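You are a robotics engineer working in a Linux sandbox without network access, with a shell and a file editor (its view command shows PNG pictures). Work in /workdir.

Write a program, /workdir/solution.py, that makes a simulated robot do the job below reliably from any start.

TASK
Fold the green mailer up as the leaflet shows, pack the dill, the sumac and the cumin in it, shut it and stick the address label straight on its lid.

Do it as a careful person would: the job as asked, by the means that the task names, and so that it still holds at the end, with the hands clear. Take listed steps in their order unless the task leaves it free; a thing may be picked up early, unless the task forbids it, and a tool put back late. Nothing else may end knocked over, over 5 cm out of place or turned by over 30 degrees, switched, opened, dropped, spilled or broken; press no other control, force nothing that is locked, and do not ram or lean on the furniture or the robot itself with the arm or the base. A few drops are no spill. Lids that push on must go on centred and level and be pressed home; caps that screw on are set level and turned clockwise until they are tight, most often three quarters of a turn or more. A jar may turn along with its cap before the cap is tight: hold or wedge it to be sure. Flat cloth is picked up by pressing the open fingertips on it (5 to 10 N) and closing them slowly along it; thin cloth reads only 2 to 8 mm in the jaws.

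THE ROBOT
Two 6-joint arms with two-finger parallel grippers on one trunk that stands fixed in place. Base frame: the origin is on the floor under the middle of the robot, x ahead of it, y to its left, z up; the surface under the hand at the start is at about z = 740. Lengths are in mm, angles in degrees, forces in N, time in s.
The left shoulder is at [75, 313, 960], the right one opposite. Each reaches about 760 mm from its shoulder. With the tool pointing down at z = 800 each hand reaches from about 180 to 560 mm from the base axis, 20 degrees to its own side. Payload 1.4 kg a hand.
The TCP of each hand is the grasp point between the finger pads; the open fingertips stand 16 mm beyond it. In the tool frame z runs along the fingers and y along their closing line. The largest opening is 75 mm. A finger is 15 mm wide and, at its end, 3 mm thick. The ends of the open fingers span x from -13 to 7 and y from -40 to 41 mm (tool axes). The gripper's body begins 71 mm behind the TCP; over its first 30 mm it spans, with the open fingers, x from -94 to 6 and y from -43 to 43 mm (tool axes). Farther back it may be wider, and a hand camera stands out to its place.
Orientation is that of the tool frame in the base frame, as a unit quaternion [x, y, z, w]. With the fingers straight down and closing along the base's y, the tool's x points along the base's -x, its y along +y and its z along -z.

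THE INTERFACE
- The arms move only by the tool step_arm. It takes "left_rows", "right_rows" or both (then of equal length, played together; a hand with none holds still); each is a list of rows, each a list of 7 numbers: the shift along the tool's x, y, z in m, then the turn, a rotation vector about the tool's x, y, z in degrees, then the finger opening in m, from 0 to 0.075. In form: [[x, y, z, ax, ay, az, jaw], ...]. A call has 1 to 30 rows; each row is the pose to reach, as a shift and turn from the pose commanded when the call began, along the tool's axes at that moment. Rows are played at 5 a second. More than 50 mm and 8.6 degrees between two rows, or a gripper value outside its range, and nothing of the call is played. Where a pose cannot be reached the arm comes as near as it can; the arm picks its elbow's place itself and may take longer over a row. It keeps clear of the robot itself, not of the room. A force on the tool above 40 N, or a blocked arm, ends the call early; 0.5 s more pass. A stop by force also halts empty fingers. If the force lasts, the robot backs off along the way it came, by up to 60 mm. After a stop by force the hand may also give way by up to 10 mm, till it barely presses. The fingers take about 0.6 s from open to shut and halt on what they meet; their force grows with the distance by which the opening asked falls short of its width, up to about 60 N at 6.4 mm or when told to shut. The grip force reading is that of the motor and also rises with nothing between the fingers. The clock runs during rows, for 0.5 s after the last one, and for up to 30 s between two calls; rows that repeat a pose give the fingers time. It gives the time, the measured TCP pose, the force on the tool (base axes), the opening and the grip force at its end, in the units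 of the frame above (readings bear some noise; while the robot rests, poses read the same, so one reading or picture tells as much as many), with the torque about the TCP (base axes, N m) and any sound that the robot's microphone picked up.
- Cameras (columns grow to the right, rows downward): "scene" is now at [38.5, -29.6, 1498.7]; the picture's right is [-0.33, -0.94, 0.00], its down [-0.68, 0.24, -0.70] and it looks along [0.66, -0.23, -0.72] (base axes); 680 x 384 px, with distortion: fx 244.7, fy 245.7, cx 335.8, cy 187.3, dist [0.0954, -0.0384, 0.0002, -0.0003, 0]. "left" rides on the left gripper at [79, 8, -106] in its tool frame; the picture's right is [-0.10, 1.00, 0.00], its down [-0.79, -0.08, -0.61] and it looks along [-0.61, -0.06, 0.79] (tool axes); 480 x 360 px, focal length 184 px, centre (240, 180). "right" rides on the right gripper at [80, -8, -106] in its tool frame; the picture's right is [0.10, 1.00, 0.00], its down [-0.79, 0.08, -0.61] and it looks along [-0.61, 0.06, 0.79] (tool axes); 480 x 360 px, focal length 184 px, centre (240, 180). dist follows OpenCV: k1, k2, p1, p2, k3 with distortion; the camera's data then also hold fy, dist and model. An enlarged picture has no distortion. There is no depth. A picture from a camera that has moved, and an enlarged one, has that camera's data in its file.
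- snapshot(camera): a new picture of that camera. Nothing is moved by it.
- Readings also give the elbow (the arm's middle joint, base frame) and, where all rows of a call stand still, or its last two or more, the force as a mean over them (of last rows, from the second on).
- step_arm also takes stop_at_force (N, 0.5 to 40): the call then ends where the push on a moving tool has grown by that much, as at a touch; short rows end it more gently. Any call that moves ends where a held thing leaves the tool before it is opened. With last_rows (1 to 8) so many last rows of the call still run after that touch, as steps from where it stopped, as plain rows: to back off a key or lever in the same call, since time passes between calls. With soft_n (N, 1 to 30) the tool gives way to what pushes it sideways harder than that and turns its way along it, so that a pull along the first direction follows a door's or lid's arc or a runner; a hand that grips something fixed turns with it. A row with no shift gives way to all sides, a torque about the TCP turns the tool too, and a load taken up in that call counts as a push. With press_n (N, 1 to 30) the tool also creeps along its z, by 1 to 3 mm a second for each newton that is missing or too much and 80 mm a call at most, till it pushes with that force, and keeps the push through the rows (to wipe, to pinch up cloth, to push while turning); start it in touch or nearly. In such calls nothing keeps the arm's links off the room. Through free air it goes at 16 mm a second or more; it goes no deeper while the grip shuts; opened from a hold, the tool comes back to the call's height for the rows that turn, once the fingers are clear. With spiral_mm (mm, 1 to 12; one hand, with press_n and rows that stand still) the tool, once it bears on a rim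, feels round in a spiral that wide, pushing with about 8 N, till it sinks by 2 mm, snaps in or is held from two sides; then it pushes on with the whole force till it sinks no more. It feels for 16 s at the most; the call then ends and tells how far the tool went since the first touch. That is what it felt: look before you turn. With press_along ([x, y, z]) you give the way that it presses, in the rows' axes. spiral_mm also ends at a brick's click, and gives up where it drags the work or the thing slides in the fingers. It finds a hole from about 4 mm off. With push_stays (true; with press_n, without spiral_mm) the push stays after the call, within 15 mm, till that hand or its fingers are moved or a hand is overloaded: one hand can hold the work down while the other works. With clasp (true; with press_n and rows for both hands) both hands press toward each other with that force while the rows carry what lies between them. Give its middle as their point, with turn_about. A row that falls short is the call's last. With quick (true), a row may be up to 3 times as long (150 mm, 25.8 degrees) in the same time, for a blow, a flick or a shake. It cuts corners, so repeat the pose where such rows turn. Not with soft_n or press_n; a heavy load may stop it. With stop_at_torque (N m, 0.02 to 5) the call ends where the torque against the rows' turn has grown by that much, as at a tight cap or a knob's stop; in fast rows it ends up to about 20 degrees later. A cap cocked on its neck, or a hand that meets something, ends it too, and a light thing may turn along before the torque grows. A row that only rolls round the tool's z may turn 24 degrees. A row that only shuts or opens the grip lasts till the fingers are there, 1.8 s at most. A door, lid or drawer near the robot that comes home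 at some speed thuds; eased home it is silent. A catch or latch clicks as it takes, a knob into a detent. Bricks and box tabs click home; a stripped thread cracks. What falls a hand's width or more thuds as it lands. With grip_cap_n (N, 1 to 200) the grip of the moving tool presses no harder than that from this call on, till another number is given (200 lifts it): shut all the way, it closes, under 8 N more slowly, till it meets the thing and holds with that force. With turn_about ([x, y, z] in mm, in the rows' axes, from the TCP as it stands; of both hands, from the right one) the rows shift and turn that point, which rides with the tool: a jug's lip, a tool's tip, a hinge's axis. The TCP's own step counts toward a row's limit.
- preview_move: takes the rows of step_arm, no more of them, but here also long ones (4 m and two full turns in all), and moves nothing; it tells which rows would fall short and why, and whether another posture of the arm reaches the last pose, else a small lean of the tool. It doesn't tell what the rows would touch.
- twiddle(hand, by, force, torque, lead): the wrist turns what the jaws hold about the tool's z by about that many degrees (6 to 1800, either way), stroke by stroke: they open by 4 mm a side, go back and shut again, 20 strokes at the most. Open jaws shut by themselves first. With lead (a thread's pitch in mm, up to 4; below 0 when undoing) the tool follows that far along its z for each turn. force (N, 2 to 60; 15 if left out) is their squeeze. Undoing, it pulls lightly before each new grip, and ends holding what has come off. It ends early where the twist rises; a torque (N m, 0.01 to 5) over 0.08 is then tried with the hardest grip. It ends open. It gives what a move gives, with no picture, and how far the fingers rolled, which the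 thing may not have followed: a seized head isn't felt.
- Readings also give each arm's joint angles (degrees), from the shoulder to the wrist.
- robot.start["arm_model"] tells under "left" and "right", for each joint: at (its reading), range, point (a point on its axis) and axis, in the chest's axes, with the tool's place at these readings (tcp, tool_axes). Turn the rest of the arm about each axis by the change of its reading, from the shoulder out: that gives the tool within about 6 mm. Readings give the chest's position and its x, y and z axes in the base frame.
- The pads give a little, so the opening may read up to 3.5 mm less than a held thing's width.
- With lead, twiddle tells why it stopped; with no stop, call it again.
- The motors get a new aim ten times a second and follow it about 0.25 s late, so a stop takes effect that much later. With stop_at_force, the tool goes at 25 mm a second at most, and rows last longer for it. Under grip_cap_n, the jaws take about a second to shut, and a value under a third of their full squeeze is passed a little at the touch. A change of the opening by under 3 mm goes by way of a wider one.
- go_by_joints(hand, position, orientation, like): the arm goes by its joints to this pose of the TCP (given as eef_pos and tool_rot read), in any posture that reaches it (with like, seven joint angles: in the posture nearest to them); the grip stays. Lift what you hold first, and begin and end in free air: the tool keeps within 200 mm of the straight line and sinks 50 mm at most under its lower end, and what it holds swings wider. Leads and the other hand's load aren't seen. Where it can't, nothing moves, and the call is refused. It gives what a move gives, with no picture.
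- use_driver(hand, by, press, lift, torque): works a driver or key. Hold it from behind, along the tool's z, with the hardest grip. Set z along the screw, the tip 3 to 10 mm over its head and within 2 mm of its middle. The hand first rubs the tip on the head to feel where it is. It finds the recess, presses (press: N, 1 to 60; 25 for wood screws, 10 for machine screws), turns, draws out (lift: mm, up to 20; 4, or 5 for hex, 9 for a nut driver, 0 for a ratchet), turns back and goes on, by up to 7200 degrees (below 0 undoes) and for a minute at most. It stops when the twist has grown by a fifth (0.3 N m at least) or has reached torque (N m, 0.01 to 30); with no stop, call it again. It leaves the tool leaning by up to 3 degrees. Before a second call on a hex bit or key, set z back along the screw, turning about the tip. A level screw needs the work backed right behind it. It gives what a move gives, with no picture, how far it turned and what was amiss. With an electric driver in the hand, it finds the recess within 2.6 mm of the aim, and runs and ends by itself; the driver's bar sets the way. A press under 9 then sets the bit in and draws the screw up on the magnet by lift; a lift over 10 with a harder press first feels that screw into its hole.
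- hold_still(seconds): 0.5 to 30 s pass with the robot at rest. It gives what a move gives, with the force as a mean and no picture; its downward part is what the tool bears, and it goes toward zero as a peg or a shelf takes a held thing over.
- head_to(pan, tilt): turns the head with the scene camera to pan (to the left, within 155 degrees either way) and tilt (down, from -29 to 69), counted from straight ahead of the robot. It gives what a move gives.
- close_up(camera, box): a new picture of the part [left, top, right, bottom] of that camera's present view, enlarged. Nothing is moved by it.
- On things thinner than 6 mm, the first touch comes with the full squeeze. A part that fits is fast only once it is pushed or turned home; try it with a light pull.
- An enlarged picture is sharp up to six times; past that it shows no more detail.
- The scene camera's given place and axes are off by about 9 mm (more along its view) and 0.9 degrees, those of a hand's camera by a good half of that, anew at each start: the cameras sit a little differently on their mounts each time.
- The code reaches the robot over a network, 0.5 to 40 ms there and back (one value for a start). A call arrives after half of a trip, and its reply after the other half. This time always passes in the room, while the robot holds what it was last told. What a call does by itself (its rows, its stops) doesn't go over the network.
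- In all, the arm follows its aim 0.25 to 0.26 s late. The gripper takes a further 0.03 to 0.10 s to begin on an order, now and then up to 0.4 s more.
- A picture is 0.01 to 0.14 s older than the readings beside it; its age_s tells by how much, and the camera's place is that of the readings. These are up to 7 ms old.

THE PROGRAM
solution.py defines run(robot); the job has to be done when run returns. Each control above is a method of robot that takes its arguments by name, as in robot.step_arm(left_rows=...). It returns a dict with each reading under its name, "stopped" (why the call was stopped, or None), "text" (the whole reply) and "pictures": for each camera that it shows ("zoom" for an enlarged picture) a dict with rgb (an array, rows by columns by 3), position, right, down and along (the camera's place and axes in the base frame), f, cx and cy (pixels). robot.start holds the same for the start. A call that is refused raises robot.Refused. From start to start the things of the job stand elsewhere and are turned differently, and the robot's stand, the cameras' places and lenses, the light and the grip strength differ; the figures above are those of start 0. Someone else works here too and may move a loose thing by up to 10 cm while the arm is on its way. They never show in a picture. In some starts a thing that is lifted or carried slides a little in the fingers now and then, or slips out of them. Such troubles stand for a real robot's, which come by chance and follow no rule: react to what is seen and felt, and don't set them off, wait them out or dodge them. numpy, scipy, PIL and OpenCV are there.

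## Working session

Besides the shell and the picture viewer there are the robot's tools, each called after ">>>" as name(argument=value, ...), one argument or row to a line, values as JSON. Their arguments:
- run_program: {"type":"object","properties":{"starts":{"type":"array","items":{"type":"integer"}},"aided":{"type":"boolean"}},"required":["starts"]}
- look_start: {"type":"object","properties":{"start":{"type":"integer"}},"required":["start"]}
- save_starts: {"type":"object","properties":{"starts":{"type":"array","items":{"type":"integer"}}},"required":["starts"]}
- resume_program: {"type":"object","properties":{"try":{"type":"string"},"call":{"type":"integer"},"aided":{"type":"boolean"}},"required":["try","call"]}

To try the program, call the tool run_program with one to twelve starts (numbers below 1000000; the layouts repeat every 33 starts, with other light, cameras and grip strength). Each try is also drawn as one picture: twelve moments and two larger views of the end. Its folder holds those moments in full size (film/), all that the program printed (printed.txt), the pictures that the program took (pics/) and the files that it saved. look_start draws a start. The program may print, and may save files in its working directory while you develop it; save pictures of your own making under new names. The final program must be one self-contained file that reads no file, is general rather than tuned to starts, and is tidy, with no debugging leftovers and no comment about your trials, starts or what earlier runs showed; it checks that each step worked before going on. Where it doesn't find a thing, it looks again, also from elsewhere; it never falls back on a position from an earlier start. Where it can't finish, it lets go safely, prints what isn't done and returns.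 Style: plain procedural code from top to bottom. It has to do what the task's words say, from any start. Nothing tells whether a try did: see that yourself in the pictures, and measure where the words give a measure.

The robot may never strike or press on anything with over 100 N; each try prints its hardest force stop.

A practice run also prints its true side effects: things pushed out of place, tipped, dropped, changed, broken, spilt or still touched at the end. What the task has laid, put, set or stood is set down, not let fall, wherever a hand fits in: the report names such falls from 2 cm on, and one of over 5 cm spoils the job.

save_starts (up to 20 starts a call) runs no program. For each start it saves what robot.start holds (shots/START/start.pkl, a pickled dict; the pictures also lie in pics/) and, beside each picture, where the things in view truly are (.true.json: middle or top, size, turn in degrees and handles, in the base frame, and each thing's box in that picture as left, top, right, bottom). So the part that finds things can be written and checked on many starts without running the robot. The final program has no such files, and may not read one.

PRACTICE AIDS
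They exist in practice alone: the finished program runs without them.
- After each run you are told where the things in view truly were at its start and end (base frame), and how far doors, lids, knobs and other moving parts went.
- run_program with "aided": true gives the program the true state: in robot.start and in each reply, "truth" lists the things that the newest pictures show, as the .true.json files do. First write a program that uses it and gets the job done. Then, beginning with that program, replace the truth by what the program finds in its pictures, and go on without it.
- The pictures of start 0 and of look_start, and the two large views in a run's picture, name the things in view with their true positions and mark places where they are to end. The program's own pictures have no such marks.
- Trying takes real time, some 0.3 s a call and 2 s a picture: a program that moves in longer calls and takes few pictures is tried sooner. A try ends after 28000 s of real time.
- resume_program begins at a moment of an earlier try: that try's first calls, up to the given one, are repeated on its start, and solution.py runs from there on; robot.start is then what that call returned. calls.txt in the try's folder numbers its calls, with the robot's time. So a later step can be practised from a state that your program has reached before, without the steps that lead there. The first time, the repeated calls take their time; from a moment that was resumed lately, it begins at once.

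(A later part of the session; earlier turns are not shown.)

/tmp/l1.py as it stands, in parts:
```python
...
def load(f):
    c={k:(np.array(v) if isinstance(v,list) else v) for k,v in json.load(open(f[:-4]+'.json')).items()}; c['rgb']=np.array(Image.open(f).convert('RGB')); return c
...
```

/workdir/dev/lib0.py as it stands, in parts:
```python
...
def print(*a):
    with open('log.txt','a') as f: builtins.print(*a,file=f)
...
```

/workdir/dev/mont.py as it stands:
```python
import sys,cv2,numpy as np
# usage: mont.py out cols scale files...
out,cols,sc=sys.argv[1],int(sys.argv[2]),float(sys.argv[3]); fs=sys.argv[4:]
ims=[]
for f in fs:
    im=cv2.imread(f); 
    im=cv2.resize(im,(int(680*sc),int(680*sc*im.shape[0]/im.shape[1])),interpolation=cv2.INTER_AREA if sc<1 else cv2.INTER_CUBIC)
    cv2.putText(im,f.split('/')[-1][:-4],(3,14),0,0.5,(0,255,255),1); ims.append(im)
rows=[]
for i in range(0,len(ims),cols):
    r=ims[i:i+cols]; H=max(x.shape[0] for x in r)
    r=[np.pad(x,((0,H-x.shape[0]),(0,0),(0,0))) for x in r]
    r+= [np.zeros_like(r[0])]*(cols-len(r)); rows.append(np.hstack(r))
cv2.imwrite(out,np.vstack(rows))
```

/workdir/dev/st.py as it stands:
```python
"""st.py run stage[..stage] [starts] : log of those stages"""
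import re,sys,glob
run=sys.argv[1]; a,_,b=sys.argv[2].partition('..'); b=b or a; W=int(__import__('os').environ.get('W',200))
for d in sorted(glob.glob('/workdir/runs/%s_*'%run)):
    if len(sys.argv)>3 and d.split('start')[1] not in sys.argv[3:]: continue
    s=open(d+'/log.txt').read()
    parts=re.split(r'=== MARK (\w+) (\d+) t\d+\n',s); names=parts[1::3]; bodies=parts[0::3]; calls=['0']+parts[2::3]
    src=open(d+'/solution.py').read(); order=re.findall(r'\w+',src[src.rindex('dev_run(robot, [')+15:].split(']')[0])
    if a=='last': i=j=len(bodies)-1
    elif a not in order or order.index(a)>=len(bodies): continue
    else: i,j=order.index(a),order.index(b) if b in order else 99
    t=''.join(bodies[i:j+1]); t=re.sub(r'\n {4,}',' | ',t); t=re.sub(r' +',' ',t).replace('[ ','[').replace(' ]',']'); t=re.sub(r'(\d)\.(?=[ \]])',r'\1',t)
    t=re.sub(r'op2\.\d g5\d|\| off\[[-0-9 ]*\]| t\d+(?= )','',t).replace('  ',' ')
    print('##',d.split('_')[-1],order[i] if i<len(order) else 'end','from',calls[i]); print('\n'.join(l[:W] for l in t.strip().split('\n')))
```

```bash
cd /workdir && W=220 python3 dev/st.py 060 raise_lid 27 7 19 3 2>&1 | head -70; cat src/aids.py
```

```text
## start19 raise_lid from 71
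#76 tipped R[24 -90 -2] e[-1 0 2] F[0 0 4] | fw=-2 box[280 14 -90] off[0 -3 0] z22 tilt17
#82 pinned L[-68 201 21] e[1 2 -1] F[0 3 -2] R[168 29 1] e[0 2 -2] F[0 0 25] op19.9 g0 | row=2 rwt=2 riw=3 box[281 7 -93] z18 tilt8
#84 peak L[-51 47 154] e[1 6 -1] F[-1 6 -1] R[167 28 1] e[-1 1 -2] F[0 0 24] op19.9 g0 | bw=74 row=6 rwt=5 riw=6 rbe=-5 lwg=3 lid=7 rwg=-64 box[260 2 -86] off[6 -21 7] z37 tilt17 z37 tilt17 z37 tilt17
#90 raised L[-130 207 81] e[-1 -1 0] F[1 -4 2] R[171 24 73] e[1 0 0] F[0 -1 -2] op19.9 g0 | fw=5 bw=35 row=0 rwt=-0 riw=-0 rbe=-1 lwg=1 lid=0 rwg=-33 box[266 7 -87] z17 tilt21
## start27 raise_lid from 66
#71 tipped R[26 -90 -3] e[1 0 2] F[0 -1 4] | fw=-2 box[340 17 -90] off[0 -4 0] z22 tilt17
#77 pinned L[-65 202 20] e[1 2 -2] F[1 8 -3] R[169 26 1] e[1 2 -1] F[0 -1 24] op20.1 g0 | riw=3 rwt=2 row=2 box[342 10 -92] z17 tilt7
#79 peak L[-53 40 153] e[-1 -1 -2] F[-1 3 -1] R[166 21 1] e[-2 -3 -1] F[-1 0 24] op19.9 g0 | riw=16 rwt=16 row=13 bw=3 lwg=4 lid=2 box[288 -34 -73] off[46 -52 19] z96 tilt45 z96 tilt45 z96 tilt45
#85 raised L[-87 264 81] e[-2 -1 0] F[-1 -7 2] R[179 28 72] e[1 -1 -1] F[0 1 -2] op20.0 g0 | riw=4 rwt=4 row=1 bw=-1 lwg=1 lid=0 box[289 7 -76]
## start3 raise_lid from 66
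#71 tipped R[25 -91 -2] e[0 -1 2] F[0 1 3] | fw=-2 box[266 18 -89] off[0 -3 0] z19 tilt15
#77 pinned L[-69 201 22] e[2 2 -1] F[0 2 -2] R[166 31 1] e[-1 4 -2] F[0 -1 22] op19.9 g0 | row=2 rwt=2 riw=2 bw=2 box[266 10 -92] z16 tilt7
#79 peak L[-52 44 152] e[0 2 -3] F[-2 5 -2] R[166 32 1] e[-1 4 -2] F[0 0 25] op19.8 g0 | row=-0 riw=5 bw=75 lid=11 rwg=-40 box[245 5 -85] off[5 -21 7] z19 tilt7 z19 tilt7 z19 tilt7
#85 raised L[-130 214 79] e[-2 -3 -2] F[-1 -4 1] R[170 27 72] e[2 -1 0] F[-1 0 -2] op19.8 g0 | rwt=-1 riw=1 bw=38 lid=3 rwg=-18
## start7 raise_lid from 68
#72 tipped R[24 -88 -5] e[-1 1 0] F[0 -3 3] | fw=-2 box[333 -4 -91] off[0 -5 0] z26 tilt21
#78 pinned L[-68 200 20] e[2 1 -2] F[0 6 -3] R[168 31 1] e[0 4 -2] F[1 -1 25] op20.0 g0 | riw=3 rwt=2 row=2 box[335 -11 -94] z18 tilt8
#80 peak L[-52 41 153] e[0 -1 -2] F[-1 4 -2] R[165 25 1] e[-3 -2 -2] F[-1 1 24] op20.0 g0 | riw=16 rwt=16 row=13 bw=3 lwg=4 lid=2 box[277 -55 -74] off[48 -56 20] z97 tilt45 z97 tilt45 z97 tilt45
#86 raised L[-86 264 80] e[-2 -3 -1] F[0 -2 1] R[179 31 72] e[0 -2 -1] F[0 -1 -2] op20.3 g0 | riw=4 rwt=4 row=0 bw=-1 fw=0 lwg=1 lid=-0 box[281 -13 -78]


# ---------------------------------------------------------------- practice aids (not in the final program)
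import pickle, base64, zlib, builtins, time as _time
np.set_printoptions(precision=1, suppress=True, linewidth=220)
DEV = dict(calls=0, truth={}, t0=_time.process_time())


def log(*a):
    with open('log.txt', 'a') as f:
        builtins.print(*[round(float(x), 1) if isinstance(x, (float, np.floating)) else x for x in a], file=f)


class Counted:
    def __init__(self, robot):
        self.r = robot; self.start = robot.start; self.Refused = robot.Refused
        self.keep(robot.start)

    def keep(self, reply):
        t = reply.get('truth')
        if t:
            t = t['things'] if isinstance(t, dict) else t
            DEV['fresh'] = {x['name'] for x in t}
            DEV['truth'].update({x['name']: x for x in t})

    def __getattr__(self, name):
        def call(**k):
            try:
                reply = getattr(self.r, name)(**k)
            except self.Refused as e:
                log('REFUSED', name, str(e)[:200]); raise
            DEV['calls'] += 1
            self.keep(reply)
            for line in reply.get('text', '').split('\n'):
                if name in ('step_arm', 'hold_still') and line and not line.startswith(('clock', 'left_', 'right_', 'chest', 'head', 'left joints', 'right joints', 'stops so far', 'truth')):
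                    log('  #%d TEXT' % DEV['calls'], line[:200])
            return reply
        return call


def note_miss(hand, tip, q, miss):
    if miss > 12 or miss > 1.5 and DEV.get('lastmiss') != DEV['calls']:
        DEV['lastmiss'] = DEV['calls']
        log('UNREACH', hand, to_box(tip), q, miss)


def note_reply(reply):
    if reply['stopped']:
        log('  #%d STOPPED' % DEV['calls'], reply['stopped'])


def note_picture(reply):
    pass


def short(name):
    n = name.replace('green mailer ', '')
    return {'lid': 'lid', 'tuck flap': 'tuck', 'left lid wing': 'lwg', 'right lid wing': 'rwg'}.get(n) or ''.join(w[0] for w in n.split())


def true_angles():
    return {short(k): v['now'] for k, v in DEV['truth'].items() if 'now' in v}


def true_box():
    m = DEV['truth'].get('green mailer')
    return m and np.array([*m['centre'][:2], m['yaw']])


def fmt(v, d=0):
    return '[' + ' '.join('%g' % (round(float(x), d) + 0) for x in v) + ']'


def angs(tag=''):
    m = DEV['truth'].get('green mailer')
    if not m or 'dev_frame' not in S:
        return
    off = true_place() - S['box']; last = DEV.setdefault('last', {}); out = []
    for k, v in true_angles().items():
        if abs(v - last.get(k, 0)) > 1.4:
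            last[k] = v; out.append('%s=%.0f' % (k, v))
    off = np.r_[turn(0, 0, -S['box'][2])[:2, :2] @ off[:2], off[2]]
    if np.abs(true_place() - last.get('box', 0)).max() > 2.5:
        last['box'] = true_place(); out.append('box' + fmt(true_place()))
    if np.abs(off).max() > 1.6: out.append('off' + fmt(off))
    if m['tilt'] > 1 or m['centre'][2] > 742.5: out.append('z%g tilt%g' % (m['centre'][2] - 741, m['tilt']))
    if out: log('    ', tag, *out)


def rq(tag, *hands):
    B = frame(S['box'])[1]; out = []
    for h in hands:
        tip, R = where(h); aim = S['aim'][h]; rot = B.T @ turn_of(R @ aim[1].T)
        out += [h[0].upper() + fmt(to_box(tip)), 'e' + fmt(B.T @ (tip - aim[0])), 'F' + fmt(B.T @ force(h))]
        if np.abs(rot).max() > 2: out.append('r' + fmt(rot))
        if opening(h) > 0.5: out.append('op%.1f g%.0f' % (opening(h), S['reply'][h + '_grip_force']))
    log('#%d t%.0f' % (DEV['calls'], S['reply']['clock']), tag, *out)
    angs()


def see(*names):
    """Small zooms that make the truth of these panels fresh."""
    mid = {'front': (0, -72), 'back': (0, 72), 'lid': (0, 143), 'tuck': (0, 210), 'front ear': (108, -72), 'back ear': (108, 72), 'wing': (100, 145), 'outer': (120, 0), 'top': (149, 0), 'inner': (178, 0)}
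    for n in names:
        x, y = mid[n.replace('left ', '').replace('right ', '')]
        scene_zoom(to_world(on(S['fold'], n, [-x if 'left' in n else x, y, 0])), 65)
    locate(); angs()


def peek(P=(0, 20, 40), radius=110):
    scene_zoom(to_world(P), radius); angs()


def hpeek(hand):
    S['robot'].snapshot(camera=hand)


def mark(name):
    state = {k: v for k, v in S.items() if k != 'robot'}
    if 'wide' in state: state['wide'] = dict(state['wide'], rgb=np.zeros_like(state['wide']['rgb']))
    state['reply'] = {k: v for k, v in state['reply'].items() if k not in ('pictures', 'truth', 'text')}
    pickle.dump((DEV['calls'], base64.b64encode(zlib.compress(pickle.dumps((state, DEV['truth'])))).decode()), open('mark_%s.pkl' % name, 'wb'))
    log('=== MARK', name, DEV['calls'], 't%.0f' % S['reply']['clock'])


def dev_run(robot, stages, resume=None):
    if resume:
        DEV['calls'] = resume[0]
        state, DEV['truth'] = pickle.loads(zlib.decompress(base64.b64decode(resume[1])))
        DEV['fresh'] = set()
        S.update(state)
    S['robot'] = Counted(robot)
    try:
        for stage in stages:
            stage()
            mark(stage.__name__)
    except Trouble as t:
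        log('TROUBLE', t); angs(); peek()
    except Exception:
        import traceback; log(traceback.format_exc()[-900:])
    if not resume: robot.head_to(pan=150, tilt=-20)


def note_frame():
    t = true_box()
    if t is not None:
        S['dev_frame'] = (t, S['box'].copy())
    log('frame', S['box'], 'true', t, 'head', S['head'], 'edge', S['edge'][0], S['edge'][1] * 57)


def mine(P):
    t, m = S['dev_frame']
    return to_world(to_box(P, t), m)


def true_place():
    t = true_box()
    return np.r_[mine([t[0], t[1], TABLE])[:2], t[2] - S['dev_frame'][0][2] + S['dev_frame'][1][2]]


LONG = {'fw': 'front', 'bw': 'back', 'lid': 'lid', 'tuck': 'tuck'}
for _h in HANDS:
    for _a, _b in (('fe', 'front ear'), ('be', 'back ear'), ('ow', 'outer'), ('wt', 'top'), ('iw', 'inner'), ('wg', 'wing')):
        LONG[_h[0] + _a] = _h + ' ' + _b


def collect(tag, before=None):
    data = dict(tag=tag, call=DEV['calls'], before=before, box=S['box'], fold=dict(S['fold']), truth=dict(DEV['truth']), fresh=DEV['fresh'],
                q={h: joints(h) for h in HANDS}, jaw={h: opening(h) for h in HANDS}, aim=dict(S['aim']))
    pickle.dump(data, open('c_%03d.pkl' % DEV['calls'], 'wb'))


def held_label_error(slope, gap):
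    t = DEV['truth']['address label']
    c = to_box(mine(np.array(t['centre'])))
    return np.clip([c[0] - SPOT[0], c[1] + 35 * cos(t['tilt']) - SPOT[1] - 35, wrap(t['yaw'] - true_box()[2])], -15, 15)


def locate():
    if 'dev_frame' in S:
        import sys
        before = S['box'], dict(S['fold'])
        scene_view()
        S['box'] = true_place()
        S['fold'].update({LONG[k]: v for k, v in true_angles().items()})
        P = np.vstack([on(S['fold'], n, [p]) for n, p in (('tuck', (0, 234, 0)), ('lid', (0, 188, 0)), ('front', (0, -98, 0)), ('left inner', (-150, 0, 0)), ('right inner', (150, 0, 0)), ('base', (0, -46, 0)))])
        cam = shifted(S['wide'], S['head']); uv = project(cam, to_world(P))
        mid = to_world((P.max(0) + P.min(0)) / 2)
        scene_zoom(mid, max(115, 1.15 * np.abs(uv[:, 1] - project(cam, mid)[1]).max() * np.linalg.norm(mid - cam['position']) / cam['f'] + 20))
        collect(sys._getframe(1).f_code.co_name, before)
        S['box'] = true_place()
        S['fold'].update({LONG[k]: v for k, v in true_angles().items()})


def find_tins():
    if 'wide' in S and 'dev_frame' in S: scene_view(); collect('tins')
    return {n: mine(np.array(DEV['truth'][n]['centre']) - [0, 0, 11]) for n in TINS}


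def find_label():
    t = DEV['truth']['address label']
    return np.r_[mine(np.array(t['centre']))[:2], t['yaw'] - S['dev_frame'][0][2] + S['dev_frame'][1][2], FEEDER]


def log_label():
    t = DEV['truth']['address label']
    log('     label', fmt(to_box(mine(np.array(t['centre'])))), 'yaw', t['yaw'] - true_box()[2], 'tilt', t['tilt'], 'z', fmt(np.array(t['foot_top_z']) - 740), {k: v for k, v in t.items() if k not in ('name', 'centre', 'size', 'yaw', 'tilt', 'foot_top_z', 'box')} or '')
```

```bash
cd /workdir && cat src/p6_pack.py src/p7_label.py
```

```text
# ---------------------------------------------------------------- packing

TINS = ("dill", "sumac", "cumin")
BOARD = 8.0


def tin_aim(P, heading, lean, jaw, lift=0, tilt=(0, 0, 0)):
    """The left hand on a tin that stands on the point P. It leans toward the heading, and tilts the tin with it."""
    R = turn(0, 0, heading) @ turn(*tilt)
    slant = np.linalg.norm(tilt)
    middle = P + (21 * sin(slant) + 11 * cos(slant) + lift) * UP
    return middle + R @ [(20 - lean) / 6, 0, (lean - 20) / 12 - 6], R @ grip_axes(0, lean), jaw, np.zeros(3)


def tin_approach(P, others):
    """The most upright way to take the tin at P: the heading toward which the hand leans, and its lean."""
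    shoulder = S["model"][LEFT]["point"][0]
    toward = np.degrees(np.arctan2(shoulder[1] - P[1], shoulder[0] - P[0]))
    for lean in range(20, 51, 5):
        for swing in (-30, -15, 0, 15):
            aim = tin_aim(P, toward + swing, lean, 64)
            camera = aim[0] + aim[1] @ [88, 0, -134]
            q = reach(LEFT, aim)
            if q is not None and q[2] > 40 and all(np.linalg.norm(camera - other) > 62 for other in others):
                return toward + swing, lean
    raise Trouble("a tin is out of reach")


def pack_tin(name, slot):
    tins = find_tins()
    P = tins.pop(name)
    heading, lean = tin_approach(P, tins.values())

    def over_box(x, y, lift, jaw=36):
        return tin_aim(to_world([x, y, CARD]), S["box"][2] + 180, lean, jaw, lift, (-8, min(0, 26 - lean), 0))

    travel(left=[tin_aim(P, heading, lean, 66, lift) for lift in (90, 32)])
    trim(LEFT)
    move(step=12, left=[tin_aim(P, heading, lean, 66)])
    move(left=[tin_aim(P, heading, lean, jaw) for jaw in (50, 38, 36, 36)])
    rq("tin", LEFT)
    S["carrying"] = True
    move(step=30, left=[tin_aim(P, heading, lean, 36, 40), over_box(-170, -45, 72), over_box(slot, -20, 72), over_box(slot, 3, 58)])
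    trim(LEFT)
    move(step=14, left=[over_box(slot, 3, 8)])
    move(step=3, left=[over_box(slot, 3, 0)])
    rq("set", LEFT)
    S["carrying"] = False
    move(left=[over_box(slot, 3, 0, jaw) for jaw in (45, 52, 52)])
    move(step=30, left=[over_box(slot, -2, 60, 52), over_box(slot, -20, 72, 52), over_box(-170, -45, 90, 60)])
    locate()
    peek()


def pack():
    for name, slot in zip(TINS, (48, 0, -48)):
        pack_tin(name, slot)
    log({k: to_box(v) for k, v in find_tins().items()})


# ---------------------------------------------------------------- shutting

LID = 55.5  # the height of the shut mailer


def lid_aim(hand, x, h, ahead, lean, jaw, push=(0, 0, 0)):
    """A hand from the side with its fingers flat to the lid, h above the lid's crease and ahead of its plane."""
    R = panel(S["fold"], "lid")[1] @ turn(-90, 0, 0)
    P = on(S["fold"], "lid", [SIDE[hand] * x, 99 + h, CARD / 2 + ahead])
    return pose(P, R @ own_axes(hand, 0, lean), jaw, push)


def beside(hand):
    return pose([SIDE[hand] * 180, -20, 115], own_axes(hand, -15, 35, -5), 40)


def tuck_aim(angle, push=0, gap=0, x=-15, radius=38):
    fold = dict(S["fold"], tuck=angle)
    return touching(on(fold, "tuck", [x, 188 + radius, -gap]), panel(fold, "tuck")[1][:, 2], own_axes(RIGHT, 0, 42, -12), push)


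def bend(hand, aim_at, peak, push, braced):
    """Pushes a flap round its crease bit by bit, as hard as it takes. A braced other hand pushes back as hard."""
    holder, angles, reached = other(hand), np.arange(0, peak + 30, 2), 0
    held = S["aim"][holder]
    p0, R0 = held[:2]
    path = np.array([aim_at(angle)[0] for angle in angles])
    for _ in range(20):
        p, R = where(holder)
        goal = min(reached + np.interp(reached, [20, 60], [14, 22]), peak + 6)
        aim, load = aim_at(goal), aim_at(reached - np.interp(reached, [20, 60], [8, -6]), push * np.interp(reached, [35, 75], [1, 0.45]))[3]
        paths = {hand: [(p + R @ R0.T @ (aim[0] - p0), *aim[1:3], load)] * 2}
        if braced:
            paths[holder] = [(*held[:3], held[3] - load * [1, 1, 0])]
        move(step=8, **paths)
        p, R = where(holder)
        reached = angles[np.linalg.norm(path - p0 - R0 @ R.T @ (where(hand)[0] - p), axis=1).argmin()]
        rq("bend %d %.1f" % (reached, push), *HANDS); peek((0, 30, 110), 130)
        if reached >= peak - 2:
            return
        push = np.clip(push + 0.1 * (goal - reached - 3), 0, 12)
    raise Trouble("a flap would not bend")


def fold_tuck():
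    """The left hand holds the lid by its edge while the right bends the tuck flap over."""
    peak = 126
    travel(left=[lid_aim(LEFT, 170, 70, 0, 60, 40), lid_aim(LEFT, 145, 56, 0, 66, 40)])
    move(step=20, left=[lid_aim(LEFT, 64, 32, 0, 68, 40)])
    trim(LEFT)
    move(left=[lid_aim(LEFT, 64, 32, 0, 68, jaw) for jaw in (20, 8, 0, 0)])
    locate()
    rest = dict(S["fold"])
    S["fold"].update(back=90, lid=10)
    held = lid_aim(LEFT, 64, 32, 0, 68, 0, -4 * UP)
    move(step=45, left=[held], right=[raised(changed(RIGHT), 40), tuck_aim(0, gap=18, x=150)])
    move(step=25, right=[tuck_aim(0, gap=18), tuck_aim(0, gap=12)])
    trim(RIGHT)
    rq("lid held", *HANDS); peek((0, 30, 120), 130)
    bend(RIGHT, tuck_aim, peak, 6, True)
    wait(2)
    peek((0, 30, 120), 130)
    move(step=15, right=[tuck_aim(a) for a in np.linspace(peak, 60, 4)] + [tuck_aim(60, gap=15)], left=[held])
    S["fold"] = rest
    move(step=30, right=[changed(RIGHT, d) for d in ([60, -10, 40], [170, -40, 0])], left=[held, lid_aim(LEFT, 64, 32, 0, 68, 0)])
    move(step=30, left=[changed(LEFT, jaw=40), changed(LEFT, [-85, 0, 25], jaw=40), beside(LEFT)])
    locate()
    rq("let", *HANDS); peek((0, 30, 100), 130)


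def wing_aim(hand, angle, push=0, gap=0):
    """The front finger on the outside of a wing that stands at angle, the rear finger behind the lid."""
    x = 81.7 + 32 * cos(angle) + (1.4 + gap) * sin(angle) + np.interp(angle, [0, 60, 120, 150], [0, 3.5, 3.5, 0])
    front = 32 * sin(angle) - (1.4 + gap) * cos(angle) + np.interp(angle, [0, 15, 50, 80, 100], [-3, 7, 7, 0, 0])
    jaw = front + np.interp(angle, [100, 125], [9, 1.4]) if angle > 100 else 41
    load = push * np.array([-SIDE[hand] * sin(angle), -max(cos(angle), 0), 0])
    return lid_aim(hand, x, np.interp(angle, [60, 130], [46, 38]), front - jaw / 2, np.interp(angle, [0, 60, 130], [52, 58, 69]), jaw, load)


def fold_wing(hand):
    holder, peak = other(hand), 148
    hold_front(holder, 91, 25, 33)
    slide(holder, berth(400, 140, 305 if hand == RIGHT else 150), 10)
    behind = wing_aim(hand, 0, gap=14)
    out = to_world([SIDE[hand] * 45, 0, 12]) - to_world([0, 0, 0])
    travel(**{hand: [lid_aim(hand, 185, 70, 50, 48, 41), (behind[0] + out, *behind[1:]), behind]})
    trim(hand)
    rq("behind", *HANDS)
    bend(hand, lambda angle, push=0: wing_aim(hand, angle, push), 72, 3, False)
    for part in np.split(np.linspace(76, peak, 9), 3):
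        move(step=8, **{hand: [wing_aim(hand, a, np.interp(a, [100, 140], [1.5, 1])) for a in part]})
        rq("wing", *HANDS); peek((SIDE[hand] * 60, 40, 100), 90)
    wait(3)
    peek((SIDE[hand] * 60, 40, 100), 90)
    move(step=20, **{hand: [wing_aim(hand, a) for a in (120, 95, 75)]})
    move(step=30, **{hand: [changed(hand, [SIDE[hand] * 55, 0, 30]), beside(hand)]})
    let_go(holder)
    locate()
    rq("let", *HANDS); peek((0, 50, 100), 130)


def right_wing():
    fold_wing(RIGHT)


def left_wing():
    fold_wing(LEFT)


def ridge_aim(angle, load=1, gap=0):
    """The flat of the right fingers on the lid's top edge, with the lid at that angle from upright."""
    P = on({"back": 90, "lid": angle}, "lid", [10, 188, CARD / 2]) + [-25, -3, 2 + gap]
    down = np.interp(angle, [12, 20, 30, 40, 50, 65], [10, 9, 7, 5, 3.5, 2.5])
    return fingertip(P, own_axes(RIGHT, -90, 58, 0), load * np.array([0, -np.interp(angle, [10, 25], [1.5, 0]), -down]))


def lid_angle():
    return S["fold"]["lid"] + S["fold"]["back"] - 90


def lower_lid():
    """Bends the lid down by its top edge, so that it stays half shut."""
    start, peak = lid_angle(), 78
    travel(right=[raised(beside(RIGHT), 60), ridge_aim(start, 0, 55)])
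    move(step=15, right=[ridge_aim(start, 0, 14)])
    trim(RIGHT)
    move(step=4, right=[ridge_aim(start, 0), ridge_aim(start, 0.5), ridge_aim(start)])
    rq("ready", RIGHT); peek((0, 20, 90), 130)
    move(step=6, right=[ridge_aim(a) for a in np.linspace(start, peak, 14)])
    wait(3)
    rq("lid", RIGHT); peek((0, 0, 80), 120)
    move(step=12, right=[ridge_aim(a, 0) for a in (peak, 60, 40)] + [ridge_aim(40, 0, 15)])
    travel(right=[changed(RIGHT, [120, -30, 10])])
    locate()
    rq("let", RIGHT); peek((0, 0, 80), 120)


def backstop(push=0, gap=0, lift=0):
    """The edges of the open left fingers against the back wall."""
    return pose([0, 53 + gap, 30 + lift], own_axes(LEFT, -90, 28, 0), 60, [0, -push, 0])


def steer_aim(lid, tuck, gap=0, x=5):
    """The right hand's front finger on the tuck flap, pushing as hard as that springs back; its rear finger is over the lid."""
    fold, jaw = {"back": 90, "lid": lid, "tuck": tuck}, 44
    P = on(fold, "tuck", [x, 188 + np.interp(lid, [52, 70], [33, 27]), -gap])
    normal, Q = panel(fold, "tuck")[1][:, 2], own_axes(RIGHT, 0, 50, -25)
    push = 0.075 * (tuck - S["fold"]["tuck"]) * normal + np.interp(lid, [52, 70], [0, 2.5]) * panel(fold, "lid")[1][:, 2]
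    tip, R = touching(P, normal, Q)[:2]
    return tip + (jaw / 2 + 3) * frame(S["box"])[1] @ [0, cos(25), sin(25)], R, jaw, frame(S["box"])[1] @ push


def home_aim(gap=0, push=0):
    """Both right fingertips on the shut lid."""
    return pose([5, -21, LID + 5 + gap], own_axes(RIGHT, 0, 50, 0), 36, -push * UP)


def shut():
    """With the left hand behind the mailer, the right pushes the tuck flap in behind the front wall and the lid home."""
    lid, tuck = lid_angle(), S["fold"]["tuck"]
    travel(left=[raised(beside(LEFT), 50), backstop(0, 20, 90), backstop(0, 14, 20)], right=[steer_aim(lid, tuck, 22, 60), steer_aim(lid, tuck, 12)])
    move(step=8, left=[backstop(0, 2)])
    trim(LEFT)
    trim(RIGHT)
    rq("ready", *HANDS); peek((0, 0, 70), 110)
    more, half, away = {hand: np.zeros(3) for hand in HANDS}, min(lid + 9, 51), frame(S["box"])[1][:, 1]
    way = [(half, t) for t in np.linspace(tuck + 10, 116, 5)] + [(52, 118), (58, 118), (64, 118), (71, 116)]
    for lid_goal, tuck_goal in way:
        aims = {RIGHT: steer_aim(lid_goal, tuck_goal)}
        aims[LEFT] = backstop(max(0, aims[RIGHT][3] @ away - 0.7))
        move(step=5, **{hand: [(*aim[:3], aim[3] + more[hand])] * 2 for hand, aim in aims.items()})
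        rq("steer %s" % fmt(more[RIGHT], 1), *HANDS); peek((0, 0, 70), 110)
        for hand, aim in aims.items():
            more[hand] = np.clip(more[hand] + 0.17 * (aim[0] - where(hand)[0]), -3, 3)
    move(step=4, left=[backstop(0, 3)], right=[changed(RIGHT, [0, -7, 0], push=(0, -1, -3)), pose([5, -26, LID + 7], own_axes(RIGHT, 0, 50, -3), 44, -5 * UP)])
    rq("down", *HANDS); peek((0, 0, 70), 110)
    move(step=25, left=[backstop(0, 14, 20), backstop(0, 20, 90), raised(beside(LEFT), 50)])
    move(step=4, right=[home_aim(0, 9)])
    wait(5)
    rq("home", RIGHT); peek((0, 0, 70), 110)
    move(step=20, right=[home_aim(), home_aim(40), beside(RIGHT)])
    locate()
    rq("free", RIGHT); peek((0, 0, 60), 110); log(true_angles())
    wait(10); peek((0, 0, 60), 110); log(true_angles())


# ---------------------------------------------------------------- the label

SPOT = np.array([19.0, 2.0])  # where the leaflet shows the label's middle
FREE = 61.0  # so much of the label stands out of the pinch


def feeder_aim(place, camera, lean, jaw, y=0, z=0, back=0):
    """The right hand at the label's free end, with its pads aimed at the feeder's lip."""
    Q = grip_axes(camera, 0, -lean)
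    return pose(np.array([0, y - 14, place[3] + z]) - (8 + back) * Q[:, 2], Q, jaw, place=place)


def label_approach(place):
    """The camera's side and the flattest lean with which the right hand gets at the label's free end."""
    for camera, lean in [(0, 60), (0, 55), (0, 50), (180, 60), (180, 55), (180, 50), (0, 45), (180, 45), (0, 40), (180, 40)]:
        ways = [feeder_aim(place, camera, lean, 30, *way) for way in ((0, 0, 0), (0, 0, 35), (0, 60, 25), (10, 60, 0))]
        if all(reach(RIGHT, aim) is not None for aim in ways):
            return camera, lean
    raise Trouble("the label is out of reach")


def turn_for_label():
    """Where the hand has to take the label with its wrist turned over, it needs the mailer turned toward it."""
    if label_approach(find_label())[0] == 0:
        return
    Q = own_axes(RIGHT, 0, 30, -20)
    for _ in range(4):
        short = -70 - S["box"][2]
        if short < 5:
            return
        start, end = (fingertip([70, y - 54, 22], Q) for y in (-12, 120 * sin(short)))
        travel(right=[raised(start, 80), start])
        move(step=8, right=[end, end])
        travel(right=[changed(RIGHT, d) for d in ([0, -15, 0], [0, -15, 70], [110, -15, 80])])
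        locate()
        log("turned", S["box"])
    raise Trouble("the mailer would not turn")


def take_label():
    place = find_label()
    camera, lean = S["label grip"] = label_approach(place)
    wide = 14 + 42 * cos(lean)
    log("label", place, camera, lean)

    def aim(*way):
        return feeder_aim(place, camera, lean, *way)

    def lpeek():
        scene_zoom(to_world([0, 0, 90], place), 70); hpeek(RIGHT); log_label()

    swing(RIGHT, aim(wide, 0, 60, 25))
    for back, reaches in ((35, (24, 14, 8, 4, 2)), (18, (10, 5, 3))):
        move(step=15, right=[aim(wide, 0, 0, back)] * 2)
        cam = hand_view(RIGHT)[0]
        place, agree = fit_rim(cam, paper(cam, to_world(place[3] * UP, place), 3), label_rim, place, [8, 8, 4, 8], reaches)
        log("seen", place, agree)
    move(step=6, right=[aim(wide, 0, 0, 14), aim(wide)])
    trim(RIGHT)
    lpeek()
    move(right=[aim(jaw) for jaw in (20, 12, 6, 0, 0, 0)])
    rq("pinched", RIGHT); lpeek()
    move(step=5, right=[aim(0, 6, 14), aim(0, 15, 40), aim(0, 10, 60)])
    rq("peeled", RIGHT); lpeek()


def laying_aim(grip, slope, gap=0, jaw=0, out=0):
    """The right hand holding the label so that its far end is on its spot and it rises at that slope."""
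    camera, lean, (x, y, yaw) = grip
    Q = turn(0, 0, yaw)
    return pose([SPOT[0] + x, SPOT[1] + 35 + y, LID + gap] + Q @ [0, -FREE * cos(slope) - out, FREE * sin(slope)], Q @ grip_axes(camera, 0, -lean), jaw)


def presser(hand, x, y, gap=0, push=0):
    return fingertip([x, y, LID + gap], own_axes(hand, *((0, 42, 0) if hand == LEFT else (-90, 25, -10))), -push * UP)


def lay_label():
    camera = S["label grip"][0]
    locate()
    lean = next(lean for lean in range(60, 29, -5) if all(reach(RIGHT, laying_aim((camera, lean, np.zeros(3)), 7, gap, 7, out)) is not None for gap, out in ((0, 28), (70, 0))))
    grip, slope = (camera, lean, np.zeros(3)), 90 - lean
    log("lean", lean)

    def lpeek():
        peek((19, 0, 70), 70); hpeek(RIGHT); log_label()

    swing(RIGHT, laying_aim(grip, slope, 50))
    move(step=12, right=[laying_aim(grip, slope, 18)])
    trim(RIGHT)
    lpeek(); collect("held label")
    grip = camera, lean, grip[2] - held_label_error(slope, 18)
    log("grip", grip)
    move(step=4, right=[laying_aim(grip, slope, 10)])
    trim(RIGHT)
    lpeek()
    move(step=4, right=[laying_aim(grip, a) for a in np.linspace(slope, 7, 3)])
    rq("laid", RIGHT); lpeek()
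    x, y = SPOT
    travel(left=[presser(LEFT, x - 90, 20, 50), presser(LEFT, x, y + 18, 14)])
    move(step=5, left=[presser(LEFT, x, y + 18), presser(LEFT, x, y + 18, 0, 6)])
    rq("pinned", *HANDS); lpeek()
    move(right=[laying_aim(grip, 7, 3, 7)] * 3)
    move(step=4, right=[laying_aim(grip, 7, 3, 7, 25)])
    rq("drawn", *HANDS); lpeek()
    move(step=15, left=[presser(LEFT, x, y + 18), presser(LEFT, x - 50, y + 18, 30)])
    travel(right=[pose([x, -50, LID + z], grip_axes(camera, 0, -slant), 7) for x, z, slant in ((22, 35, lean - 12), (100, 65, 22))])
    swing(RIGHT, presser(RIGHT, 130, 0, 50))
    locate()
    move(step=10, right=[presser(RIGHT, 74, 0, 12), presser(RIGHT, 74, 0), presser(RIGHT, 74, 0, 0, 10)])
    for dx in (0, -17, 17):
        for end in (-31, 31):
            ways = ((0, 10, 0), (0, 0, 0), (0, 0, 4), (end, 0, 4), (end, 10, 0))
            move(step=10, left=[presser(LEFT, x + dx, y + dy, gap, push) for dy, gap, push in ways])
    travel(left=[presser(LEFT, -60, 0, 50), parked(LEFT)], right=[presser(RIGHT, 74, 0), presser(RIGHT, 110, 0, 50), parked(RIGHT)])
    locate()
    lpeek(); log(true_angles()); collect("done")


STEPS = [wake_up, survey, calibrate_arms, square_blank, raise_lid, move_back, raise_front, crease_front, crease_back,
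         left_ears, right_ears, hold_ears, roll_left, change_hands, roll_right, free_box,
         pack, fold_tuck, right_wing, left_wing, lower_lid, shut,
         turn_for_label, take_label, lay_label]
```

```bash
cd /workdir && W=240 python3 dev/st.py 060 free_box..fold_tuck 3 24 2>&1 | cut -c1-240 | head -70; cat dev/chk.py | head -60
```

```text
## start24 free_box from 314
{'fw': 87.9, 'lfe': 89.3, 'low': 89.5, 'lwt': 81.8, 'rfe': 89.3, 'bw': 86.9, 'liw': 97.3, 'lbe': 89.3, 'row': 89.5, 'rwt': 82.0, 'riw': 97.9, 'rbe': 89.3, 'lwg': 0.9, 'lid': -0.3, 'tuck': 1.0, 'rwg': -8.2}
#333 tin L[-311 187 14] e[0 2 1] F[1 -6 1] op40.9 g58
#338 set L[54 8 13] e[6 5 2] F[1 -1 1] op40.9 g57
#350 tin L[-317 104 13] e[-1 3 0] F[0 -2 2] r[2 -1 1] op40.9 g58
#354 set L[3 6 12] e[3 2 1] F[0 0 2] op40.9 g58
#365 tin L[-321 20 13] e[0 3 0] F[0 1 2] op36.1 g0
#371 set L[-44 5 12] e[4 1 1] F[-1 0 2] r[2 -2 0] op36.1 g0 | box[393 11 -88]
{'dill': array([57.3, 9 , 3]), 'sumac': array([5.2, 6.8, 3]), 'cumin': array([-283.9, 93 , 8])}
#387 lid held L[-64 38 86] e[0 -3 0] F[0 1 6] R[-15 42 182] e[0 1 0] F[-2 5 1] | bw=91 lid=9 off[0 -2 1] 
#389 bend 28 6.0 L[-65 43 86] e[-1 2 1] F[-2 -4 2] r[3 -1 1] R[-15 12 175] e[2 -6 -5] F[0 10 0] | lid=11 tuck=13 box[397 10 -87]
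#391 bend 34 4.3 L[-64 43 85] e[0 2 0] F[-1 -4 2] r[3 -1 1] R[-15 7 171] e[2 4 2] F[1 7 3] | tuck=17
#393 bend 38 5.0 L[-64 43 85] e[0 2 0] F[-2 -4 3] r[3 -1 1] R[-16 6 168] e[0 7 4] F[2 8 7] r[2 0 0] | tuck=19
#395 bend 42 5.9 L[-64 43 85] e[0 2 0] F[-2 -4 3] r[3 -1 1] R[-16 5 166] e[0 8 5] F[-1 7 6] r[2 0 0] | tuck=22
#397 bend 48 7.0 L[-65 43 85] e[-1 2 0] F[-1 -5 2] r[3 -1 1] R[-16 4 163] e[0 8 5] F[0 7 6] r[2 1 0] | tuck=26
#399 bend 56 7.9 L[-64 43 85] e[0 2 0] F[-1 -8 2] r[3 -1 0] R[-17 2 158] e[0 8 4] F[1 5 7] r[3 1 0] | tuck=36
#401 bend 70 8.8 L[-64 42 85] e[0 1 0] F[-1 -4 0] r[3 -1 0] R[-18 0 150] e[-2 7 4] F[1 3 9] r[2 1 0] | tuck=54
#403 bend 78 9.2 L[-63 41 85] e[1 0 0] F[-1 -4 2] r[3 -1 0] R[-21 4 145] e[-6 12 9] F[1 2 9] r[4 1 0] | tuck=66
#405 bend 78 10.3 L[-64 41 85] e[0 0 0] F[-2 -4 3] r[2 -1 0] R[-23 8 145] e[-8 17 13] F[1 0 9] r[5 2 -1] | tuck=64
#407 bend 78 12.0 L[-64 41 85] e[0 0 0] F[-1 -4 3] r[2 -1 0] R[-23 8 145] e[-7 17 13] F[1 -1 7] r[5 2 -1]
#409 bend 78 12.0 L[-64 41 85] e[0 0 0] F[-1 -4 3] r[2 -1 0] R[-23 9 145] e[-7 17 13] F[2 -1 9] r[5 2 -1]
#411 bend 78 12.0 L[-64 41 85] e[0 0 0] F[0 -4 3] r[2 -1 0] R[-23 9 145] e[-7 17 13] F[1 -1 10] r[5 2 -1]
#413 bend 78 12.0 L[-64 41 85] e[0 0 0] F[-1 -3 3] r[2 -1 0] R[-23 9 145] e[-7 17 13] F[2 -1 10] r[5 2 -1]
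#415 bend 78 12.0 L[-64 41 85] e[0 0 0] F[-2 -4 4] r[2 -1 0] R[-23 9 145] e[-7 17 13] F[1 0 9] r[5 2 -1]
#417 bend 78 12.0 L[-64 41 85] e[0 0 0] F[-1 -4 3] r[2 -1 0] R[-23 9 145] e[-7 17 13] F[1 -1 10] r[5 2 -1]
#419 bend 78 12.0 L[-64 41 85] e[0 0 0] F[-1 -4 4] r[2 -1 0] R[-23 9 145] e[-7 17 13] F[1 -1 10] r[5 2 -1]
#421 bend 78 12.0 L[-64 41 85] e[0 0 0] F[-1 -3 4] r[2 -1 0] R[-23 9 145] e[-7 17 13] F[1 -2 9] r[5 2 -1]
#423 bend 78 12.0 L[-64 41 85] e[0 0 0] F[-1 -3 4] r[2 -1 0] op2.1 g60 R[-23 9 145] e[-7 17 13] F[1 0 10] r[5 2 -1]
#425 bend 78 12.0 L[-64 41 85] e[0 0 0] F[-1 -3 3] r[2 -1 0] R[-23 9 145] e[-7 17 13] F[2 0 9] r[5 2 -1]
#427 bend 78 12.0 L[-64 41 85] e[0 0 0] F[-1 -4 3] r[2 -1 0] R[-23 10 145] e[-7 18 13] F[0 0 9] r[5 2 -1]
TROUBLE a flap would not bend
## start3 free_box from 316
#319 TEXT the left forearm leant on something, up to 9 N
 #322 TEXT the left forearm leant on something, up to 9 N
 #323 TEXT left hand out of reach, approached as far as the arm can: row 1 (row 1: the arm would meet the other arm; short by 21.0 mm and 0.0 degrees)
 #323 TEXT the left forearm leant on something, up to 6 N
TROUBLE a move was stopped | lwt=82 box[406 21 -89]
"""offline checks with the real code base: exec this file"""
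import sys,pickle,glob,builtins
sys.path.insert(0,'/workdir/dev')
import geo
for f in sorted(glob.glob('/workdir/src/p[0-8]*.py'))+['/workdir/src/aids.py']: exec(open(f).read())
log=print
def note_miss(*a): pass
_st=pickle.load(open('/workdir/shots/27/start.pkl','rb'))
S.update(reply=_st,model={h:arm_model(_st,h) for h in HANDS},cal={h:np.r_[np.zeros(18),.4,0,0] for h in HANDS},box=np.array([372,20,-90.]),fold={},edge=np.array([270,0.]))
SHORT={v:k for k,v in LONG.items()}
def ik(h,aim):
    best=None; d=aim[0]-S['model'][h]['point'][0]; a=np.degrees(np.arctan2(d[1],d[0]))
    for j6 in(0,-80,80):
        q,e=solve(h,aim[0],aim[1],np.array([a,40,90,45,90,j6]))
        if best is None or e<best[1]: best=(q,e)
        if e<.2: break
    return best
def caps(h,q):
    P,Q,p,ax=true_chain(h,q); w=P+Q@[-44,0,-110]; s=np.sign((p[5]-p[4])@ax[4]) or 1
    return [('fore',p[2],p[3],38),('wrist',p[3],p[4],45),('yawm',p[4]-ax[4]*30,p[4]+ax[4]*80*s,35),('roll',p[5],w,34),('camc',P+Q@[-20,0,-125],P+Q@[88,0,-118],24),('bodyc',P+Q@[-70,0,-90],P+Q@[-20,0,-90],40)]
def segpts(a,b): return a+np.linspace(0,1,10)[:,None]*(b-a)
def cardpts(A):
    out={}
    for k,(p,R) in geo.panel_poses(A).items():
        V=geo.BP[k][::2]; out[k]=p+np.vstack([segpts(a,b) for a in V for b in V])@R.T
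    return out
def check(fold,lim=18,show=None,**aims):
    A={SHORT.get(k,k):v for k,v in fold.items()}; B=frame(S['box'])[1]
    H={h[0].upper():(to_box(a[0]),B.T@a[1],a[2]) for h,a in aims.items()}
    D=geo.dists(A,H,lim); seen={}
    for x,a,b in D: seen.setdefault((a[0],a[1:4] in('tip',),b[0] if b[0] in 'LR' else b),'%s-%s %.0f'%(a,b,x))
    out=list(seen.values()); C={}; CP=cardpts(A)
    for h,a in aims.items():
        q,e=ik(h,a); C[h]=caps(h,q)
        if e>1: out.append('%s IK %.0f %s'%(h,e,q.round(0)))
        for n,u,v,r in C[h]:
            P=segpts(u,v); g=np.linalg.norm(np.maximum(np.c_[P[:,0]-160,np.abs(P[:,1])-440,P[:,2]-880],0),axis=1).min()-r
            if g<12: out.append('%s-platform %.0f'%(h[0]+n,g))
            if n in('camc','bodyc'): continue
            g=min((np.linalg.norm(to_box(P)[:,None]-V,axis=2).min()-r,k) for k,V in CP.items())
            if g[0]<lim+12: out.append('%s-%s %.0f'%(h[0]+n,g[1],g[0]))
    if len(C)==2:
        g=min((np.linalg.norm(segpts(a[1],a[2])[:,None]-segpts(b[1],b[2]),axis=2).min()-a[3]-b[3],a[0],b[0]) for a in C[LEFT] for b in C[RIGHT])
        if g[0]<40: out.append('arms %.0f %s %s'%g)
    if show is not None: show.append(geo.draw(A,H))
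    return ', '.join(out)
```

```bash
cd /workdir && ls runs/060_start3 runs/060_start24 | grep -v '^c_' | tr '\n' ' '; ls runs/060_start3/pics | tail -8; tail -5 runs/060_start3/calls.txt | cut -c1-200; python3 - <<'E'
import pickle
L=pickle.load(open('/workdir/dev/layouts.pkl','rb'))
for s in (3,24):
    print(s,{k:(v['centre'],v.get('yaw')) for k,v in L[s]['T'].items() if k in('dill','sumac','cumin','address label') or 'board' in k})
E
grep -n "tin\|cumin" runs/060_start24/log.txt | cut -c1-200| head; ls runs/060_start24/pics | tail -30 | tr '\n' ' '
```

```text
runs/060_start24: calls.txt film film.png log.txt mark_calibrate_arms.pkl mark_change_hands.pkl mark_crease_back.pkl mark_crease_front.pkl mark_free_box.pkl mark_hold_ears.pkl mark_left_ears.pkl mark_move_back.pkl mark_pack.pkl mark_raise_front.pkl mark_raise_lid.pkl mark_right_ears.pkl mark_roll_left.pkl mark_roll_right.pkl mark_square_blank.pkl mark_survey.pkl mark_wake_up.pkl pics printed.txt solution.py  runs/060_start3: calls.txt film film.png log.txt mark_calibrate_arms.pkl mark_change_hands.pkl mark_crease_back.pkl mark_crease_front.pkl mark_hold_ears.pkl mark_left_ears.pkl mark_move_back.pkl mark_raise_front.pkl mark_raise_lid.pkl mark_right_ears.pkl mark_roll_left.pkl mark_roll_right.pkl mark_square_blank.pkl mark_survey.pkl mark_wake_up.pkl pics printed.txt solution.py 345_zoom.json
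345_zoom.png
349_scene.json
349_scene.png
350_zoom.json
350_zoom.png
353_zoom.json
353_zoom.png
321 398.7 s close_up
322 401.3 s step_arm
323 402.2 s step_arm
324 402.2 s close_up
325 405.0 s head_to
3 {'dill': ([396.0, 424.0, 759.0], -106.0), 'sumac': ([478.0, 401.0, 759.0], -106.0), 'cumin': ([560.0, 378.0, 759.0], -106.0), 'address label': ([379.0, -282.0, 815.0], -56.0)}
24 {'dill': ([586.0, 331.0, 759.0], 87.0), 'sumac': ([501.0, 335.0, 759.0], 87.0), 'cumin': ([416.0, 339.0, 759.0], 87.0), 'address label': ([344.0, -428.0, 815.0], -62.0)}
159:#333 t395 tin L[-311 187 14] e[0 2 1] F[1 -6 1] op40.9 g58
161:#350 t417 tin L[-317 104 13] e[-1 3 0] F[0 -2 2] r[2 -1 1] op40.9 g58
163:#365 t437 tin L[-321 20 13] e[0 3 0] F[0 1 2] op36.1 g0
166:{'dill': array([57.3,  9. ,  3. ]), 'sumac': array([5.2, 6.8, 3. ]), 'cumin': array([-283.9,   93. ,    8. ])}
432_zoom.json 432_zoom.png 434_zoom.json 434_zoom.png 436_zoom.json 436_zoom.png 438_zoom.json 438_zoom.png 440_zoom.json 440_zoom.png 442_zoom.json 442_zoom.png 444_zoom.json 444_zoom.png 446_zoom.json 446_zoom.png 448_zoom.json 448_zoom.png 450_zoom.json 450_zoom.png 452_zoom.json 452_zoom.png 455_zoom.json 455_zoom.png 457_zoom.json 457_zoom.png 459_zoom.json 459_zoom.png 460_zoom.json 460_zoom.png 
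```

```bash
cd /workdir && ls runs/060_start24/pics | awk -F_ '$1>=365 && $1<=425' | grep png | tr '\n' ' '; sed -n '355,376p' runs/060_start24/calls.txt | tr '\n' ';'; python3 dev/mont.py /tmp/a.png 2 1 runs/060_start3/pics/349_scene.png runs/060_start3/pics/353_zoom.png runs/060_start24/pics/440_zoom.png runs/060_start24/pics/457_zoom.png
```

```text
371_scene.png 372_zoom.png 373_zoom.png 374_scene.png 387_scene.png 388_zoom.png 389_zoom.png 390_scene.png 404_scene.png 405_zoom.png 406_zoom.png 407_scene.png 413_scene.png 414_zoom.png 418_zoom.png 420_zoom.png 422_zoom.png 424_zoom.png 355 426.2 s step_arm;356 428.7 s step_arm;357 428.7 s snapshot;358 428.7 s close_up;359 428.7 s close_up;360 428.7 s snapshot;361 431.9 s step_arm;362 432.7 s step_arm;363 433.4 s step_arm;364 434.5 s step_arm;365 436.8 s step_arm;366 441.1 s step_arm;367 441.8 s step_arm;368 442.6 s step_arm;369 443.3 s step_arm;370 444.7 s step_arm;371 445.8 s step_arm;372 447.1 s step_arm;373 450.0 s step_arm;374 450.0 s snapshot;375 450.0 s close_up;376 450.0 s close_up;
```

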